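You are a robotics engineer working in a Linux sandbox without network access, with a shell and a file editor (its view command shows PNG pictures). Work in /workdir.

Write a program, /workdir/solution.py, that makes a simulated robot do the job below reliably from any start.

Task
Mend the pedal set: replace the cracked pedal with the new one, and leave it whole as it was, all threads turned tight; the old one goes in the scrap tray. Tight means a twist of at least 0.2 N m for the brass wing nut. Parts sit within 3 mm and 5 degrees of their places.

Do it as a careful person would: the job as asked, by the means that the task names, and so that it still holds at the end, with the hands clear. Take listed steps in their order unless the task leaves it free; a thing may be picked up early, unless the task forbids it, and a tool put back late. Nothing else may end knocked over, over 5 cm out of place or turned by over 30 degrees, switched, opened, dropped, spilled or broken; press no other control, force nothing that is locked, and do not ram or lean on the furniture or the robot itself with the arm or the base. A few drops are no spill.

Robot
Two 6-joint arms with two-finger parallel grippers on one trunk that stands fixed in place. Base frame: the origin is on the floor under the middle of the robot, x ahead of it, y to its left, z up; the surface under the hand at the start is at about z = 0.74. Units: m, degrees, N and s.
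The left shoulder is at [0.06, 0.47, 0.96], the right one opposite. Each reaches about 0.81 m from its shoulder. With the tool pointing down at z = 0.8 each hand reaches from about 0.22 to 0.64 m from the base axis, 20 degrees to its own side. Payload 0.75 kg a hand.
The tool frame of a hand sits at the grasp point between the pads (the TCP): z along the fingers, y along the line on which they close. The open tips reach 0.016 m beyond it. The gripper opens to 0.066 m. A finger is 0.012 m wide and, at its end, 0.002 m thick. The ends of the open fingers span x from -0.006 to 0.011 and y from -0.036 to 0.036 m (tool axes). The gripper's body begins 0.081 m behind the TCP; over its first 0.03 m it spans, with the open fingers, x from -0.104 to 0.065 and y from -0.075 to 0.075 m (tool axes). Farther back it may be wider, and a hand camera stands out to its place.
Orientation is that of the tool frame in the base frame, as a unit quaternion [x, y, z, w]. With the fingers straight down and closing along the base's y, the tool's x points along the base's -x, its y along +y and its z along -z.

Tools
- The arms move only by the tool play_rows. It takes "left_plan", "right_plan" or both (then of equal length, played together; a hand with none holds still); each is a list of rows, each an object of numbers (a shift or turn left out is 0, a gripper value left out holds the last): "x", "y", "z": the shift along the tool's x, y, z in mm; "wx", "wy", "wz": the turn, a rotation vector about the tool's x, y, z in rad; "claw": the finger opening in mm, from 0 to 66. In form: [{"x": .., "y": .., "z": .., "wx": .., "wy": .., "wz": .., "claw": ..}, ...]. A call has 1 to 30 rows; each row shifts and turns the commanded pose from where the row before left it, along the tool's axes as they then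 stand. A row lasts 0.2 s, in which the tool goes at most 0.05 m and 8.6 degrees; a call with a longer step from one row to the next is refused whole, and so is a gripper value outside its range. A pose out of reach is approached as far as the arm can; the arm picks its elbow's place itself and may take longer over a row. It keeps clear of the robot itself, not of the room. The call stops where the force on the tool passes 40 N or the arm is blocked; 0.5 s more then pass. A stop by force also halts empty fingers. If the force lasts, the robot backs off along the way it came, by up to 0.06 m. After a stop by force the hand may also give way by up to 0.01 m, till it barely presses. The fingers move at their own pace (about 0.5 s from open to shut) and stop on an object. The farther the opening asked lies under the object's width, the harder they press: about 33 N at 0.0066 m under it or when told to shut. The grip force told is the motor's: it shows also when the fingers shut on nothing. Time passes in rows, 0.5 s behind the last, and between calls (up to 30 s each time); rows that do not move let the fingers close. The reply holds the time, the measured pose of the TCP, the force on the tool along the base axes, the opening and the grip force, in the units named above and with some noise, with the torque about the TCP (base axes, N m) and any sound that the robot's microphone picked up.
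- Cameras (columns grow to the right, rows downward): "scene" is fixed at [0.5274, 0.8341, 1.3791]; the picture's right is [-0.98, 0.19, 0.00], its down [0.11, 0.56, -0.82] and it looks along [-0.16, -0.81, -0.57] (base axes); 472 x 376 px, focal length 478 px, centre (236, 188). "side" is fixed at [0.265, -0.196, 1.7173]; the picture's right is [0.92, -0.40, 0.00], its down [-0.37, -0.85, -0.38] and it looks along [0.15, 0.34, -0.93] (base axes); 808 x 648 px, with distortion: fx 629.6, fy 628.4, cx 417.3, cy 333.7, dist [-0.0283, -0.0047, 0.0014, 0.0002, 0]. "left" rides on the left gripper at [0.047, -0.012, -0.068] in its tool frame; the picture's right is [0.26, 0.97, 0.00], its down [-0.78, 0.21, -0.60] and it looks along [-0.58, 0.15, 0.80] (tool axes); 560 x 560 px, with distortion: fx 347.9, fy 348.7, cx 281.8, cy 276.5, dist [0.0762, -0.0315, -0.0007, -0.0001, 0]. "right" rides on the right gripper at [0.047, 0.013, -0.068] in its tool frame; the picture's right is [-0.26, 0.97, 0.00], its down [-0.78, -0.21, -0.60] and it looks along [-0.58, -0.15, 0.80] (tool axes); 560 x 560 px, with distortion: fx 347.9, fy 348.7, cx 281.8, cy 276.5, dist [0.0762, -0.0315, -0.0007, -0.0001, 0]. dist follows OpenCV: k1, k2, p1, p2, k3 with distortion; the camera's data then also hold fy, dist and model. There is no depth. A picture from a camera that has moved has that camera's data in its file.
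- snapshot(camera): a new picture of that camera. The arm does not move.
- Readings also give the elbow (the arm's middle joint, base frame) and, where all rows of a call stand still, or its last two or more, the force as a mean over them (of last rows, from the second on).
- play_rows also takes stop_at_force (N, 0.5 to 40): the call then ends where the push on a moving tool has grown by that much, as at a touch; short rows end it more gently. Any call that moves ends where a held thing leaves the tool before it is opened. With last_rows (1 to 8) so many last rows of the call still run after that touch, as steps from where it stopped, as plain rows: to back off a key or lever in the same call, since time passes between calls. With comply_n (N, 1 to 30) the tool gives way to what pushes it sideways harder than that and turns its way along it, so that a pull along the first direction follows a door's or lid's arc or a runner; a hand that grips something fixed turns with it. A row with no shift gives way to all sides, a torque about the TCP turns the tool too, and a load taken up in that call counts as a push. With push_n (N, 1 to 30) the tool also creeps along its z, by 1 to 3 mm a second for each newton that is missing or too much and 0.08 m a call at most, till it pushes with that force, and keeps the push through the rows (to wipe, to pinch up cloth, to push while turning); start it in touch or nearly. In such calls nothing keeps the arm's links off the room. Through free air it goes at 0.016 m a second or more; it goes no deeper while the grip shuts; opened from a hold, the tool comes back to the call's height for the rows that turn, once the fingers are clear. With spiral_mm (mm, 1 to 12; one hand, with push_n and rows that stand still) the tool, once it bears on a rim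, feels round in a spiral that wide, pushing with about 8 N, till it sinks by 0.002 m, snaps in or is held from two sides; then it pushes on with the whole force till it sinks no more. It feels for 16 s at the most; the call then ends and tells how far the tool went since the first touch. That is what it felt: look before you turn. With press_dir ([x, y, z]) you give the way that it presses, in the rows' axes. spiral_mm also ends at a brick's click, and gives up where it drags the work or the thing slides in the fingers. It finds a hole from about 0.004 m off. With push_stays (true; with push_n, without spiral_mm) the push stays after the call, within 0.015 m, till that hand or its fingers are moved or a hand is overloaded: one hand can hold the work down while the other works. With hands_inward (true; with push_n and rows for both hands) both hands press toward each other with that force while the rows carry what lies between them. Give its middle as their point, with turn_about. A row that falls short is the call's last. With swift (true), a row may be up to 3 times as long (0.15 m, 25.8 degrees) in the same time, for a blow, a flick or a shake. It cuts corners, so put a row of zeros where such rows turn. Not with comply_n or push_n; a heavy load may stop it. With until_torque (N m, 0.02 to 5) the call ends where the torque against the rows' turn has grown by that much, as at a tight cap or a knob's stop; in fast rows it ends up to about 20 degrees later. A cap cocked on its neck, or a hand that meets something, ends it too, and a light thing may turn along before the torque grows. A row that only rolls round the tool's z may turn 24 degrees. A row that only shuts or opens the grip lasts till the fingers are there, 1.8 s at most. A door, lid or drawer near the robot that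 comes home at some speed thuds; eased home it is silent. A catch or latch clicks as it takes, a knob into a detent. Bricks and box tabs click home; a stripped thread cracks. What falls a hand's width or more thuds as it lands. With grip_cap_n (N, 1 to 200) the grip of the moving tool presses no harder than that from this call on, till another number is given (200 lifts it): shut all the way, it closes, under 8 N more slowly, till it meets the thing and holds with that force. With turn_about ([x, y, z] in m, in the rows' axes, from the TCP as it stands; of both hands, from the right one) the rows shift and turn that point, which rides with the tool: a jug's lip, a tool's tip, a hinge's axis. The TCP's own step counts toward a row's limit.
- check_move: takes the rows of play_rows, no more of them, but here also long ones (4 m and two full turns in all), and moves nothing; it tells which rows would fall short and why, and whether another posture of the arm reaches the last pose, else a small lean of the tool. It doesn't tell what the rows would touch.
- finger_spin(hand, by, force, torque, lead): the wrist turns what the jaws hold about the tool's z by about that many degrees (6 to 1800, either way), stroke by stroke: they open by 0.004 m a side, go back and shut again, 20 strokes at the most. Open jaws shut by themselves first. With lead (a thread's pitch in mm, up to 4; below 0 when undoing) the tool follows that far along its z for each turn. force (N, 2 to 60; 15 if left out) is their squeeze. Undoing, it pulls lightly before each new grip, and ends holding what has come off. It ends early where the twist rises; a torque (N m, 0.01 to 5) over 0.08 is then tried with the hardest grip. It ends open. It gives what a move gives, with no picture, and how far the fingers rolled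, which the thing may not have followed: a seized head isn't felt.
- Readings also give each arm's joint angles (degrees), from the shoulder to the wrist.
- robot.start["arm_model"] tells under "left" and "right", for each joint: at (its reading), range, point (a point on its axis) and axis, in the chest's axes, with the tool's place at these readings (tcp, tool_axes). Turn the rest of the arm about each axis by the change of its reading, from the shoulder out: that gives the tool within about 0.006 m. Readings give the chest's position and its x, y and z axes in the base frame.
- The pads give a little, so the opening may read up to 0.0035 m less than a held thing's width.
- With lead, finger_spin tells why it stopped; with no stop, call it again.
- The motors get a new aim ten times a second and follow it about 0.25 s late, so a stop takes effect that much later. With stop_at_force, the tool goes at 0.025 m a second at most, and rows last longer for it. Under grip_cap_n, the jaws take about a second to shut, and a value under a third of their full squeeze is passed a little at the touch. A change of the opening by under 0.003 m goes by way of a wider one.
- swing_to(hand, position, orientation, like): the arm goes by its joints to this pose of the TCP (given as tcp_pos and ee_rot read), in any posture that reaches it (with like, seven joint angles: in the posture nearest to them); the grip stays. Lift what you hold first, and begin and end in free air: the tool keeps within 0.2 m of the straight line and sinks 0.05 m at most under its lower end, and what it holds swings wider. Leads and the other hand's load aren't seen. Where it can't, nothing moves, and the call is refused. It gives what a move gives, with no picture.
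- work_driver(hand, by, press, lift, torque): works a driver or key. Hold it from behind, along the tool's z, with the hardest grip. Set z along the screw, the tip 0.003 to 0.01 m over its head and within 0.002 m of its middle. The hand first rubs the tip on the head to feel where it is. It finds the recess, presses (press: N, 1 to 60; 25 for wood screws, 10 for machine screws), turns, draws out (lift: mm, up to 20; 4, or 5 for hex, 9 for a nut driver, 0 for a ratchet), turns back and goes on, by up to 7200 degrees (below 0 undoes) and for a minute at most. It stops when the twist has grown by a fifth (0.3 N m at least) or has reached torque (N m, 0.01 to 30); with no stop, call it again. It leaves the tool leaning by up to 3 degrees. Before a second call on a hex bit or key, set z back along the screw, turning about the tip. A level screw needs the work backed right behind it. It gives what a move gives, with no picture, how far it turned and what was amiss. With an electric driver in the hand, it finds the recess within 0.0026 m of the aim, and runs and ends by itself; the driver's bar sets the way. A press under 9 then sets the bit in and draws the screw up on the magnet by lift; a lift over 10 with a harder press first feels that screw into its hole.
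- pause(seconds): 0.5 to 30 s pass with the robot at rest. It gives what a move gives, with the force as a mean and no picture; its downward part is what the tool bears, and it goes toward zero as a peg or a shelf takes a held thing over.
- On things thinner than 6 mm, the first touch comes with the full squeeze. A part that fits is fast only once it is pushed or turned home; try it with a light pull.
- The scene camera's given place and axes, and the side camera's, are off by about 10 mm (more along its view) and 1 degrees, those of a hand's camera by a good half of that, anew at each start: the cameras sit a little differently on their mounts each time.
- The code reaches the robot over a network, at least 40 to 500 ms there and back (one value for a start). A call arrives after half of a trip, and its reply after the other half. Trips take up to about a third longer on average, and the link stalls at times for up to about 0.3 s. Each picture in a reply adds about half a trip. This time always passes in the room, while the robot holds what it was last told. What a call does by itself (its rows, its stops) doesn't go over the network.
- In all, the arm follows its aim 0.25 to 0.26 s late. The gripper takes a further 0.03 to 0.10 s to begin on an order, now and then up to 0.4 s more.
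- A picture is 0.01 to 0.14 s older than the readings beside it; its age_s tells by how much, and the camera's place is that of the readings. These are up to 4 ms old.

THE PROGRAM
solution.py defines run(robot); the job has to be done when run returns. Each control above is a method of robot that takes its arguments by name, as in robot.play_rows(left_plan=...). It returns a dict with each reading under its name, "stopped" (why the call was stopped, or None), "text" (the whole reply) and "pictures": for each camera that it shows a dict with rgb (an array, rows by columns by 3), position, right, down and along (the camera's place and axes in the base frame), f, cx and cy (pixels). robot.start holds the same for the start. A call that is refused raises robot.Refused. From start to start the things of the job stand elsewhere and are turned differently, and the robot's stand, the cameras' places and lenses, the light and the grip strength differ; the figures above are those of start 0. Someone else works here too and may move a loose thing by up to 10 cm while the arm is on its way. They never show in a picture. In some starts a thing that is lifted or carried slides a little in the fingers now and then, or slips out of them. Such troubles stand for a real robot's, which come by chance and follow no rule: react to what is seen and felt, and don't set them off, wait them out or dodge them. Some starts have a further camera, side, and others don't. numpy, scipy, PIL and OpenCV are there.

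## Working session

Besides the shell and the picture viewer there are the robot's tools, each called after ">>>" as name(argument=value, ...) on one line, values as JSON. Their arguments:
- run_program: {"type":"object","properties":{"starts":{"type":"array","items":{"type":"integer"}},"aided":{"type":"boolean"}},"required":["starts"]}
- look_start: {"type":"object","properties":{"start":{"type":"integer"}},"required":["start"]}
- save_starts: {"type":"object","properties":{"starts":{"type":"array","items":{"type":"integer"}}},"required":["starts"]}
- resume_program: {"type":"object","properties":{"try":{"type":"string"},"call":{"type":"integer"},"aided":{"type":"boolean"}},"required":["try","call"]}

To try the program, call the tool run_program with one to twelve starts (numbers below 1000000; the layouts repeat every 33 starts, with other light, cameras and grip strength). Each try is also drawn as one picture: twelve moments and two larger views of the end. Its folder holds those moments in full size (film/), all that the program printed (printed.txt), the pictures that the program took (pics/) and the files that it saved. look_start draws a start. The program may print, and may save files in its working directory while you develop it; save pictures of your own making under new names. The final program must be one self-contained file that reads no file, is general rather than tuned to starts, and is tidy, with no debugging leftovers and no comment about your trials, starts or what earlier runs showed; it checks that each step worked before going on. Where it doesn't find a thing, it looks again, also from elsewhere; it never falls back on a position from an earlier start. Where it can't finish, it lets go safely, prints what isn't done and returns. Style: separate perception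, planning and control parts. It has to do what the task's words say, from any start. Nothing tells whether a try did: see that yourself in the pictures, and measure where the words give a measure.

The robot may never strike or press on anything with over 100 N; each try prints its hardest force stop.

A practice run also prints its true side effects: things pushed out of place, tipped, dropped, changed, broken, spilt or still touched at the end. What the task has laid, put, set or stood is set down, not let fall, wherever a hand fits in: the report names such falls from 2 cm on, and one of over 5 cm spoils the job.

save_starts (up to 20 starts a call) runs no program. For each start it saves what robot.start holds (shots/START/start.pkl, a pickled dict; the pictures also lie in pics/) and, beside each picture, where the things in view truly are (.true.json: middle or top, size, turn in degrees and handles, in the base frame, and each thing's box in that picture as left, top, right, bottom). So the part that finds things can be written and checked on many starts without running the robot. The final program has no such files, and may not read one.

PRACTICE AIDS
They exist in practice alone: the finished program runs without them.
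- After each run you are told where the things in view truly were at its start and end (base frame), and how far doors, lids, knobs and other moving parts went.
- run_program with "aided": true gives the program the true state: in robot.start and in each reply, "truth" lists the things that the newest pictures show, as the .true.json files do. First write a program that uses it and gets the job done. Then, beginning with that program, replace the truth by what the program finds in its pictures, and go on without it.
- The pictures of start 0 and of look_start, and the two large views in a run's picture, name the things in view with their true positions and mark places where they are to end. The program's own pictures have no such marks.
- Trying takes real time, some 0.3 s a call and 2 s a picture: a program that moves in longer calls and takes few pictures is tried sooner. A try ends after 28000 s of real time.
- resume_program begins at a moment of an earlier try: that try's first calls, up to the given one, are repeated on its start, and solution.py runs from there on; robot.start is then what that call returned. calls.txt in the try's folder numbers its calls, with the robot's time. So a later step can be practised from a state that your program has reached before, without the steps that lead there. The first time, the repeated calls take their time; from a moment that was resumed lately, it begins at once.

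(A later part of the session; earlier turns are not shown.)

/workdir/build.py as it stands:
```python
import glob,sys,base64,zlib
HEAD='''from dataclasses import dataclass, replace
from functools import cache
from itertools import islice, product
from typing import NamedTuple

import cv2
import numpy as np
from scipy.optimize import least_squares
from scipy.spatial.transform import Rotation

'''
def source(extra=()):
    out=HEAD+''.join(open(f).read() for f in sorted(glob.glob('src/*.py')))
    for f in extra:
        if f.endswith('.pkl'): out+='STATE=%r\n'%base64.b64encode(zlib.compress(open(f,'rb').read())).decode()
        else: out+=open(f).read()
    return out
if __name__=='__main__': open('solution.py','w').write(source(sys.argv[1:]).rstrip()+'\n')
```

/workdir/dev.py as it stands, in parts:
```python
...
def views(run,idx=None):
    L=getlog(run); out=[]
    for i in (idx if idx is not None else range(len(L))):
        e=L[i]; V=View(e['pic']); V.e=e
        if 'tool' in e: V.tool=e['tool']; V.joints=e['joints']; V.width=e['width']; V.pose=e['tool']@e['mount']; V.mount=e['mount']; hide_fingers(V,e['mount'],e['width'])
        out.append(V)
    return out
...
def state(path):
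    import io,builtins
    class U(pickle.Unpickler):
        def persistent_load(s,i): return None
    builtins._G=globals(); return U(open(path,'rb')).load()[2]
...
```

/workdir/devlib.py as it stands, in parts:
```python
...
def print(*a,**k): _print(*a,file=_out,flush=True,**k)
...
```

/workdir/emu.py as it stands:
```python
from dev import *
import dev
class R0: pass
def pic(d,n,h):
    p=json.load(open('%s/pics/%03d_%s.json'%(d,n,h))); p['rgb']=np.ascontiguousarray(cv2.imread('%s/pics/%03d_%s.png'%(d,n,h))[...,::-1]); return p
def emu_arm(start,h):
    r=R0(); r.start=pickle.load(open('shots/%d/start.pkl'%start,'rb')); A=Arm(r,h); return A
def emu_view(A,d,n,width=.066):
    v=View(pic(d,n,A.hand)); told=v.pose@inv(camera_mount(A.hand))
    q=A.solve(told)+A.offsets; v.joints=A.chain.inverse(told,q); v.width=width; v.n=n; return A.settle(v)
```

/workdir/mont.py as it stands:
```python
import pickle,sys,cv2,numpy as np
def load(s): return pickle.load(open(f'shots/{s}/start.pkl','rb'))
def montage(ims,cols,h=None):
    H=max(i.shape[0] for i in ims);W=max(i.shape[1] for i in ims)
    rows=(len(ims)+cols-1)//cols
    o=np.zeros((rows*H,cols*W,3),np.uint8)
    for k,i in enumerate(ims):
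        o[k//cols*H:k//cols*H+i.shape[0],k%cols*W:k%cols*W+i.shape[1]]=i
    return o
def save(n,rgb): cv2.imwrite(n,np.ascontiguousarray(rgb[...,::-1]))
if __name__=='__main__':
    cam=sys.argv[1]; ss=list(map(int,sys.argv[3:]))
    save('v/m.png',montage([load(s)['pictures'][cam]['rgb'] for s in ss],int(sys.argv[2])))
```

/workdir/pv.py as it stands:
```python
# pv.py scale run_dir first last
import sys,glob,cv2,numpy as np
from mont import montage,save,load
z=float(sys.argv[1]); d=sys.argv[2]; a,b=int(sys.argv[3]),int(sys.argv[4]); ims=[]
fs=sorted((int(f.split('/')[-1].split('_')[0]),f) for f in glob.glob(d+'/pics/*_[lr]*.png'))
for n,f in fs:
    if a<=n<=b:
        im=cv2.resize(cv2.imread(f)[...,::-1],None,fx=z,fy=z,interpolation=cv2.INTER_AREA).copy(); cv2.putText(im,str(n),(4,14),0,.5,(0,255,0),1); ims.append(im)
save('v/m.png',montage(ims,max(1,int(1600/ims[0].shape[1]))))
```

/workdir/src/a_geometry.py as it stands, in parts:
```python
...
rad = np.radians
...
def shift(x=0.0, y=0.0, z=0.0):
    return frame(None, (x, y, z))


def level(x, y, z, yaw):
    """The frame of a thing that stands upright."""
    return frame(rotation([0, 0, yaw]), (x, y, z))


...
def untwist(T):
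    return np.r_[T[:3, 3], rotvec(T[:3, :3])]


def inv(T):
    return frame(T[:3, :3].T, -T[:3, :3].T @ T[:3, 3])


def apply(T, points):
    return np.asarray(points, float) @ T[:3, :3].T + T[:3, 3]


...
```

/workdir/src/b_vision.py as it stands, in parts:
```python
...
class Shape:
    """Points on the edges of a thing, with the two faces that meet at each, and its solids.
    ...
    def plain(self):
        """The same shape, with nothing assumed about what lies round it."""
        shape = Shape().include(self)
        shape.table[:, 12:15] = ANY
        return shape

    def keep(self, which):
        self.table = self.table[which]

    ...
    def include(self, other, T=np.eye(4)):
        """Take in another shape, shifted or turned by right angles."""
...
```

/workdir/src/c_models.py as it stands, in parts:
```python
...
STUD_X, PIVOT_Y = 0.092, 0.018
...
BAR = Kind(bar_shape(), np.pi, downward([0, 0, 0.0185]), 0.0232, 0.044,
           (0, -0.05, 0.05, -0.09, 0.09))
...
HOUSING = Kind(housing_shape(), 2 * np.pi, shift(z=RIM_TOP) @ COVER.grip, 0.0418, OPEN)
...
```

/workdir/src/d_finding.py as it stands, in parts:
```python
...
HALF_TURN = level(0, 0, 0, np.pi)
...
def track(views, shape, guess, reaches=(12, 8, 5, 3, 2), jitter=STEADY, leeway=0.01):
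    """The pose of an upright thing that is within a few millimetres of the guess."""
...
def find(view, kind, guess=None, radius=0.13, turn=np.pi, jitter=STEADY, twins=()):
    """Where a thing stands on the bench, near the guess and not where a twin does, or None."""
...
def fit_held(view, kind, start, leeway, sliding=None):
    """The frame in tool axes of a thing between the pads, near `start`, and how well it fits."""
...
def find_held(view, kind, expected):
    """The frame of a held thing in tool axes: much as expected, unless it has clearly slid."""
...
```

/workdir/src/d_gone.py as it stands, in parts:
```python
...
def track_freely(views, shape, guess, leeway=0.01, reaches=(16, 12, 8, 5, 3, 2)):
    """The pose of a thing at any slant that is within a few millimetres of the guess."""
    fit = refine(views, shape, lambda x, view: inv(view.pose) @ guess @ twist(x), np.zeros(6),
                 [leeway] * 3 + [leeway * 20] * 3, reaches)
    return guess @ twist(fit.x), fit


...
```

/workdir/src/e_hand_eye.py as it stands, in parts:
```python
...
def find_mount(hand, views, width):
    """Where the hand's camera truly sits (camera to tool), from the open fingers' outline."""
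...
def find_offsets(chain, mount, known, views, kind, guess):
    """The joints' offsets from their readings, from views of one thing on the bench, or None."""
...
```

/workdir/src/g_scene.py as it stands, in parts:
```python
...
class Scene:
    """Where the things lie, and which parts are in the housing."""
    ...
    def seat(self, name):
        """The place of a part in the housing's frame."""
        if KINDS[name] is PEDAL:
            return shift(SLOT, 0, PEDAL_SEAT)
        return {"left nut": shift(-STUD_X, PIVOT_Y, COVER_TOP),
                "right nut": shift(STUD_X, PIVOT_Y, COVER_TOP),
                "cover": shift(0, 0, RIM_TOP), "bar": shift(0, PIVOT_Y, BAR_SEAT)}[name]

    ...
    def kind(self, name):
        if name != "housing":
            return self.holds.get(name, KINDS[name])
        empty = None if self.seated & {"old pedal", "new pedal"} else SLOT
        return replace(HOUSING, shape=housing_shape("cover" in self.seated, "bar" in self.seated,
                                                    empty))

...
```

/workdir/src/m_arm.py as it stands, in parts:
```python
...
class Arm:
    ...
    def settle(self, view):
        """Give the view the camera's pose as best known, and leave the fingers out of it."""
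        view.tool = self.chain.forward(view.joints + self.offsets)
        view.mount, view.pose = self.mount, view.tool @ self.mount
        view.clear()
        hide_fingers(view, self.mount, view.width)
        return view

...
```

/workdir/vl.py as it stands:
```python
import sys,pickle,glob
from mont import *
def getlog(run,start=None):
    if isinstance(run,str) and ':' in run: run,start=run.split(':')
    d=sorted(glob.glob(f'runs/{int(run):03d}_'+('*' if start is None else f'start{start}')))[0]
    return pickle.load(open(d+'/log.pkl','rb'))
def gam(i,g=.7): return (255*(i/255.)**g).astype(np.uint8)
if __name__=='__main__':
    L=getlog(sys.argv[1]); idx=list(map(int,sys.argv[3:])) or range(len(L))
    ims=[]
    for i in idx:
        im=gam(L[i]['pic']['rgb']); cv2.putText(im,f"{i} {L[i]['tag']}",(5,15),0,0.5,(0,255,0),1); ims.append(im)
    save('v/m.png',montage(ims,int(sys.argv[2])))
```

```bash
cd /workdir; cat > t59.py <<'E'
from dev import *
import dev
rows=[]
def variant(f):
    s=Shape().include(BAR.shape); P=s.points; ring=(abs(abs(P[:,0])-STUD_X)<.004)&(abs(P[:,1])<.004); end=(abs(P[:,0])>.1055)&(abs(P[:,1])<.0115)
    s.keep(f(ring,end)); return replace(BAR,shape=s)
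KS=[BAR,variant(lambda r,e:~e),variant(lambda r,e:~r)]
for d in sorted(glob.glob('runs/039_*')+glob.glob('runs/042_*')):
    run='%d:%s'%(int(d[5:8]),d.split('start')[1]); L=getlog(run)
    idx=[i for i,e in enumerate(L) if e['tag']=='take_off_bar']
    if len(idx)<2: continue
    J=state(d+'/state_6.pkl'); S=J.scene
    v0,v1=views(run,idx[:2]); H=track([v0],S.kind('housing').shape,S.poses['housing'],(20,12,8,5,3,2))[0]
    P=H@S.seat('bar'); exp=inv(BAR.grip)
    if (inv(v1.tool)@P)[0,0]*exp[0,0]<0: P=P@HALF_TURN
    r=[]
    for K in KS:
        T,f=fit_held(v1,K,exp,.003); T,f=fit_held(v1,K,T,.003); r.append(T[0,3]*1e3)
    Q,f=track_freely([v0],BAR.shape.plain(),P,.001,(12,8,5,3,2))
    print(run,np.array(r).round(1),'hover %.2f %d'%(f.share,f.count),untwist(inv(P)@Q)*1e3); rows.append(r)
print(np.median(rows,0),np.std(rows,0))
E
python3 t59.py
```

```text
39:33 [ 0.4  0.5 -4.2] hover 0.95 95 [ 1.006  0.022 -0.727 27.434 -2.054 -0.531]
39:34 [-1.4 -1.6 -1.9] hover 0.99 94 [-0.723  0.064 -0.632  4.189  0.379  0.704]
39:35 [-1.  -1.  -0.9] hover 0.99 99 [  0.259   0.172   0.007   2.261 -16.083  -1.135]
39:36 [-4.1 -4.5 -5.7] hover 0.96 89 [-0.108 -0.003 -0.811 -1.693  5.486 -0.133]
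39:37 [-2.2 -2.2 -2. ] hover 0.98 100 [-0.364 -0.009  0.302 -7.38  -3.084 -0.329]
39:38 [-1.  -1.  -1.1] hover 0.98 94 [-0.72   0.089  0.434  5.575 -7.17   0.139]
39:39 [-0.5 -0.5 -0.6] hover 0.99 95 [-0.418 -0.011 -0.263 -0.077 -4.917 -0.572]
39:40 [-1.2 -1.1 -1.1] hover 1.00 98 [-0.731  0.095 -0.624  1.813 -2.164 -0.457]
39:41 [-0.4 -0.4 -0.4] hover 1.00 95 [ -0.518   0.128   0.671   4.433 -10.34   -0.275]
39:42 [-3.8 -3.6 -3.4] hover 0.99 103 [  0.526   0.504  -0.815  23.317 -17.     -3.242]
39:43 [1.1 1.1 1.1] hover 0.98 94 [ -1.001   0.032   1.635   9.493 -10.166   0.291]
39:44 [-0.4 -0.4 -0.2] hover 0.98 90 [-0.202  0.142  0.354  2.347 -3.738  0.327]
42:117 [-1.9 -1.9 -2.2] hover 0.98 101 [ 0.048  0.171 -0.325  6.486  1.445 -0.471]
42:150 [-0.8 -0.9 -1.1] hover 0.99 102 [ 0.246  0.298 -0.915 13.668 -8.748 -2.121]
42:57 [-3.3 -3.2 -3.1] hover 1.00 99 [  0.342   0.558  -1.423  25.21  -13.812  -2.794]
42:58 [ 1.2  1.2 -6.2] hover 0.99 98 [ -0.68    0.116  -0.348  -3.545 -12.644  -2.237]
42:59 [-2.8 -3.2 -4.3] hover 0.96 96 [ -0.152   0.502  -1.417  21.37  -13.992  -2.544]
42:60 [-0.9 -0.9 -0.6] hover 0.99 97 [-0.692 -0.105 -0.972  0.15  -9.45  -0.816]
42:61 [0.  0.1 0.2] hover 1.00 100 [-0.359  0.085  0.751 -4.09  -8.487 -1.295]
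42:62 [ 1.   1.  -3.5] hover 0.97 95 [-0.153  0.06   0.351  2.012 -5.382 -0.231]
42:63 [-0.9 -0.9 -1. ] hover 0.99 94 [-0.407  0.062  0.533  2.158 -8.888 -0.499]
42:64 [-1.4 -1.4 -1.4] hover 1.00 96 [-0.393  0.084  0.318  2.156 -5.265 -0.376]
42:65 [-2.8 -2.5 -1.4] hover 0.99 103 [ 0.175  0.41  -0.925 22.047 -7.711 -2.713]
42:84 [-1.8 -1.7 -1.7] hover 0.98 94 [-0.441  0.115  0.024  3.953 -4.551 -0.112]
[-1.019 -1.014 -1.404] [1.42  1.453 1.779]
```

```bash
cd /workdir; cat > t60.py <<'E'
from emu import *
d='runs/044_start68'; A=emu_arm(68,'left')
for first in ((),(4,)):
  V=[emu_view(A,d,n) for n in (7,9,11,16,18,21)]
  A.mount,f=find_mount('left',V,.066)
  r=find_offsets(A.chain,A.mount,np.zeros(6),[A.settle(v) for v in V],HOUSING,level(.437,.146,.74,rad(-125))); A.offsets=r[0]; break
dev.DEBUG=1
S=Scene(); S.seated={'new pedal'}; K=S.kind('housing')
v=emu_view(A,d,628); H=find(v,K,level(.355,.02,.74,-np.pi/2)).pose
for o,h,g,seq in ((630,633,643,(645,648,657,659,662)),(761,764,772,(774,776,779,788,790,794))):
    P0=find(emu_view(A,d,o),BAR,level(.39,.36,.74,0),.05).pose; v=emu_view(A,d,h,.044); P=find(v,BAR,P0,.02,rad(12)).pose; P=find(v,BAR,P,.02,rad(12)).pose
    print('overview',P0[:2,3]*1e3,'hover',P[:2,3]*1e3, 'free', untwist(inv(P)@track_freely([v],BAR.shape.plain(),P,.003)[0])*1e3)
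    v=emu_view(A,d,g,.0229); h0=inv(v.tool)@P; w=inv(BAR.grip); print('held',h0[:3,3]*1e3,w[:3,3]*1e3); held=shift(h0[0,3]-w[0,3],0,h0[2,3]-w[2,3])@w
    find_held(v,BAR,held)
    for n in seq:
        v=emu_view(A,d,n,.0229); print(n,end=' '); held=find_held(v,BAR,held)
        if v.tool[1,3]<.1: print('       holes',(apply(inv(H)@v.tool@held,[[-STUD_X,0,0],[STUD_X,0,0]])*1e3).round(1).ravel())
S.seated={'bar','old pedal'}; K=S.kind('housing')
v=emu_view(A,d,478,.044); H2,f=track([v],K.shape,H,(20,12,8,5,3,2)); print(f.share,H2[:2,3])
v=emu_view(A,d,489,.0229); h0=inv(v.tool)@H2@S.seat('bar'); print(h0[:3,3]*1e3); find_held(v,BAR,shift(h0[0,3]-w[0,3],0,h0[2,3]-w[2,3])@w)
E
python3 t60.py 2>&1 | cut -c1-200;  python3 pv.py 0.4 runs/044_start68 460 535
```

```text
overview [389.509 360.609] hover [389.852 359.574] free [ 2.612  0.782 -3.259 29.82  -0.625 -2.175]
held [ 0.617  1.042 18.817] [ 0.   0.  18.5]
  held firm 0.84 56 [-0.224  0.174  2.704 -2.452 -9.995  1.92 ] slid 1.00 70 [ -3.585   0.287   3.629  -2.597 -14.427   2.725] SLID
645   held firm 0.76 51 [-0.109  0.022  0.955 -0.112 -2.447 -2.614] slid 0.94 66 [ -4.245   0.318   4.025  -2.762 -14.749   3.395] SLID
648   held firm 0.99 69 [-0.028  0.235 -0.062 -2.657  0.089  0.385] slid 0.97 68 [-2.324  0.259  0.263 -2.128  7.227 -1.404] 
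       holes [ 92.5  18.5 102.  -91.5  18.6 102.3]
657   held firm 0.97 67 [ -0.162   0.159   0.114  -2.34  -11.112  -1.15 ] slid 0.97 68 [ -1.946   0.196   0.125  -1.478 -14.882  -1.311] 
       holes [ 93.2  18.9  82.6 -90.8  18.7  82.9]
659   held firm 0.97 68 [-0.13   0.1   -0.202 -1.836 -9.049 -3.166] slid 0.97 68 [  0.643   0.122  -0.302  -1.449 -19.276  -1.249] 
       holes [ 93.7  18.8  82.5 -90.3  18.9  82.9]
662   held firm 0.88 60 [ 0.051 -0.149 -2.845  1.091 -0.832 -3.656] slid 0.97 68 [ -0.196   0.107  -0.552  -1.523 -19.918   3.829] 
       holes [ 94.9  20.9  86.5 -89.1  20.6  84.2]
overview [395.603 359.59 ] hover [395.491 359.193] free [ 2.691  0.931 -3.25  39.251 -0.482 -1.779]
held [ 0.646  0.362 19.302] [ 0.   0.  18.5]
  held firm 0.82 54 [-0.065 -0.005  0.652  0.67   4.079  7.388] slid 1.00 69 [ -3.361   0.343   4.45   -4.311 -12.17   15.962] SLID
774   held firm 0.76 50 [-0.071 -0.014  0.68   0.696  2.983  6.595] slid 0.94 65 [-6.699  0.385  5.279 -3.829 -6.38  13.556] SLID
776   held firm 0.94 65 [ 0.004  0.269  0.067 -2.426 -0.07   2.369] slid 0.94 65 [ 0.047  0.269  0.058 -2.417 -0.229  2.381] 
779   held firm 0.96 66 [ 0.037  0.172 -0.227 -1.775  0.229 -0.832] slid 0.99 68 [ 1.869  0.171 -0.416 -1.994 -5.501  0.856] 
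       holes [ 98.5  20.8 100.1 -85.5  22.9 100.9]
788   held firm 0.96 66 [-0.009  0.111 -0.039 -1.464 -2.895 -2.067] slid 0.99 68 [  2.656   0.118  -0.349  -1.477 -15.08    0.813] 
       holes [ 98.2  19.4  82.2 -85.8  20.3  82.8]
790   held firm 0.96 68 [-0.027  0.073 -0.082 -1.052 -4.462 -2.746] slid 0.97 68 [  1.456   0.08   -0.3    -0.872 -13.571  -0.725] 
       holes [ 99.4  20.8  82.2 -84.6  21.5  82.4]
794   held firm 0.94 67 [-0.058  0.003 -0.664 -0.889 -8.374 -4.563] slid 0.96 68 [ -0.9     0.032  -0.596  -0.513 -12.097  -4.34 ] 
       holes [100.7  21.7  83.3 -83.3  22.4  82.3]
0.5 [0.358 0.017]
[-14.493   1.205  71.559]
  held firm 0.82 66 [-0.073  0.34   3.267 -7.444 -3.234  8.035] slid 0.86 66 [ 9.639 -0.064 -5.955  1.517 32.292 -2.321] 
```

View /workdir/v/m.png

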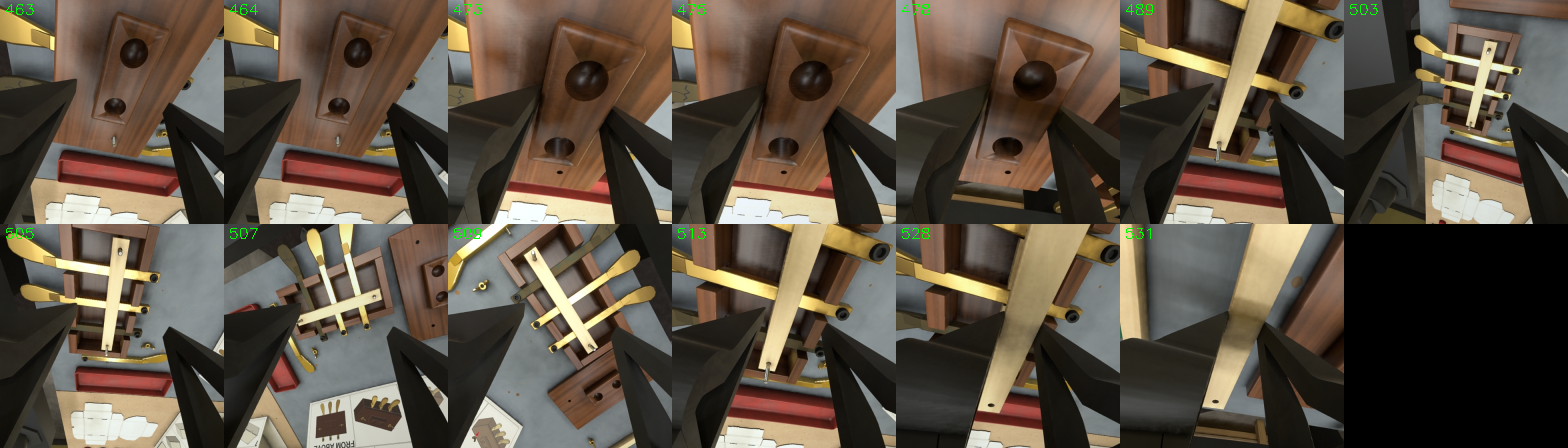

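```bash
cd /workdir && cmp solution.py final_v2.py && echo same && wc -l solution.py && cat src/o_fitting.py
```

```text
same
2770 solution.py
# ======================================================================================
# Control: fitting parts into the housing
# ======================================================================================

# For each kind of part: the narrow places on its way down, each as the height over the bench at
# which it may catch and that at which it is through; and the points of its underside that may.
OVER_STUD = ((STUD_TOP, STUD_TOP - 0.003),)
GATES = {PEDAL: (((RIM_TOP, 0.053), (0.0435, 0.037)), [[0, -0.06, 0], [0, 0.06, 0]]),
         BAR: (OVER_STUD, [[-STUD_X, 0, 0], [STUD_X, 0, 0]]),
         COVER: (OVER_STUD, [[-STUD_X, PIVOT_Y, 0], [STUD_X, PIVOT_Y, 0]]),
         NUT: (OVER_STUD, [[0, 0, 0]])}
SEARCH = np.vstack([np.zeros((2, 2)), circle(0.0012, 6)[[0, 3, 1, 4, 2, 5]]])


def at_height(pose, height):
    return raised(pose, BENCH + height - pose[2, 3])


def load_height(arm):
    return arm.load_pose[2, 3] - BENCH


def aim(hands, arm):
    """With the part over its place, see anew how it is held and where the housing is."""
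    scene, view = hands.scene, hands.look(arm)
    if arm.load != "cover":
        pose, fit = track([view], scene.kind("housing").shape, scene.poses["housing"], (8, 5, 3, 2))
        if DEBUG: print('  aim track share %.2f n %d' % (fit.share, fit.count), fit.x * 1e3, fit.spread * 1e3)
        if fit.share > 0.6 and fit.count > 30:
            scene.poses["housing"] = pose
    if KINDS[arm.load] is NUT and (off := find_stud(view, scene.place(arm.load))) is not None:
        scene.poses["housing"] = shift(*off) @ scene.poses["housing"]


def rub(arm, goal, radius):
    """Move the part once round the goal, bearing lightly on what it has met."""
    T = at_height(goal, load_height(arm) - 0.001) @ inv(arm.held)
    arm.go_by([shift(*step) @ T for step in [*circle(radius, 8), (0, 0)]])


def peck(arm, goal, catch, through):
    """Lower the part at the goal, and where it catches rub it lightly round; True if it went."""
    arm.bring(at_height(goal, catch + 0.003), within=0.0007, step=0.004)
    if DEBUG: print('   above', untwist(inv(at_height(goal, catch)) @ arm.load_pose) * 1e3)
    arm.strain[:] = 0
    arm.bring(at_height(goal, through - 0.002), step=0.002)
    for radius in (0.0015, 0.0025):
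        if DEBUG: print('     at', untwist(inv(at_height(goal, catch)) @ arm.load_pose) * 1e3, arm.force)
        if load_height(arm) >= through:
            rub(arm, goal, radius)
    if load_height(arm) >= through:
        arm.relax()
    return load_height(arm) < through


def swing_in(hands, arm, goal, catch, ends):
    """Make sure that a long part has not caught at one end; swing that end until it drops in."""
    span, depth, swings = norm(np.subtract(*ends)), 0.0075, [0.0045, 0.0035, 0.0025, 0.0025]
    while True:
        arm.bring(at_height(goal, catch - depth), step=0.002)
        hands.look(arm)
        heights = apply(arm.load_pose, ends)[:, 2] - BENCH - catch
        if DEBUG: print('   ends', heights * 1e3, arm.force)
        if heights.max() < -0.007 or not swings:
            return heights.max() < -0.007
        if np.ptp(heights) < 0.006 and depth < 0.011:
            depth = 0.011
            continue
        pivot, turn = shift(*ends[heights.argmin()]), swings.pop() / span
        arm.go_by([at_height(goal, catch - 0.006) @ pivot @ level(0, 0, 0, side * turn)
                   @ inv(pivot) @ inv(arm.held) for side in (0, 1, -1, 0)], step=0.0006)


def lower_home(arm, goal):
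    """Lower a part that is in its guides to the goal, or as far as it goes easily."""
    radii = [0.0025, 0.0015]
    for _ in range(12):
        left, before = arm.load_pose[2, 3] - goal[2, 3], arm.pose
        if left < 0.001:
            break
        step = min(left + 0.0015, 0.01 if left < 0.03 else 0.005)
        arm.go(raised(before, -step), step=0.003)
        if DEBUG: print('   down %.1f' % (1e3 * (arm.load_pose[2, 3] - goal[2, 3])), arm.force)
        if before[2, 3] - arm.pose[2, 3] < max(0.0005, step - 0.005, step / 4):
            if left < 0.004 or not radii:
                break
            rub(arm, goal, radii.pop())


def insert(hands, arm, offset):
    """Bring the held part to a pose `offset` from its place; True if it got there.

    A part that has swivelled much between the fingers is not tried.
    """
    scene, name = hands.scene, arm.load
    gates, points = GATES[KINDS[name]]
    over = gates[0][0] + (0.034 if KINDS[name] is NUT else 0.016)

    def passes(gate):
        if not any(peck(arm, shift(*aside) @ seat, *gate) for aside in SEARCH):
            return False
        return gate != gates[0] or len(points) == 1 or swing_in(hands, arm, seat, gate[0], points)

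    hands.carry(arm, at_height(scene.place(name) @ offset, over))
    for _ in range(3):
        aim(hands, arm)
        if -arm.held[2, 2] < np.cos(rad(12)):
            break
        seat = scene.place(name) @ offset
        if all(map(passes, gates)):
            lower_home(arm, seat)
            hands.look(arm)
            off = apply(arm.load_pose, points) - apply(seat, points)
            if DEBUG: print('   home', off.ravel() * 1e3)
            above, beside = off[:, 2], abs(off[:, :2])
            if above.mean() < 0.004 and above.max() < 0.006 and beside.max() < 0.0065:
                scene.seated.add(name)
                scene.askew[name] = offset
                return True
        hands.ease_up(arm, BENCH + over)
    return False


def in_bearing(hands, arm, name):
    """Whether the pins of a pedal below the hand show in the groove of the bearing blocks."""
    scene, view = hands.scene, hands.look(arm)
    if (pose := hands.sight(view, "housing", scene.poses["housing"])) is not None:
        scene.poses["housing"] = pose
    seat = inv(view.tool) @ scene.place(name)
    seen = by_pins(view, seat)
    return seen is not None and norm((seen - seat)[:3, 3]) < 0.003
```

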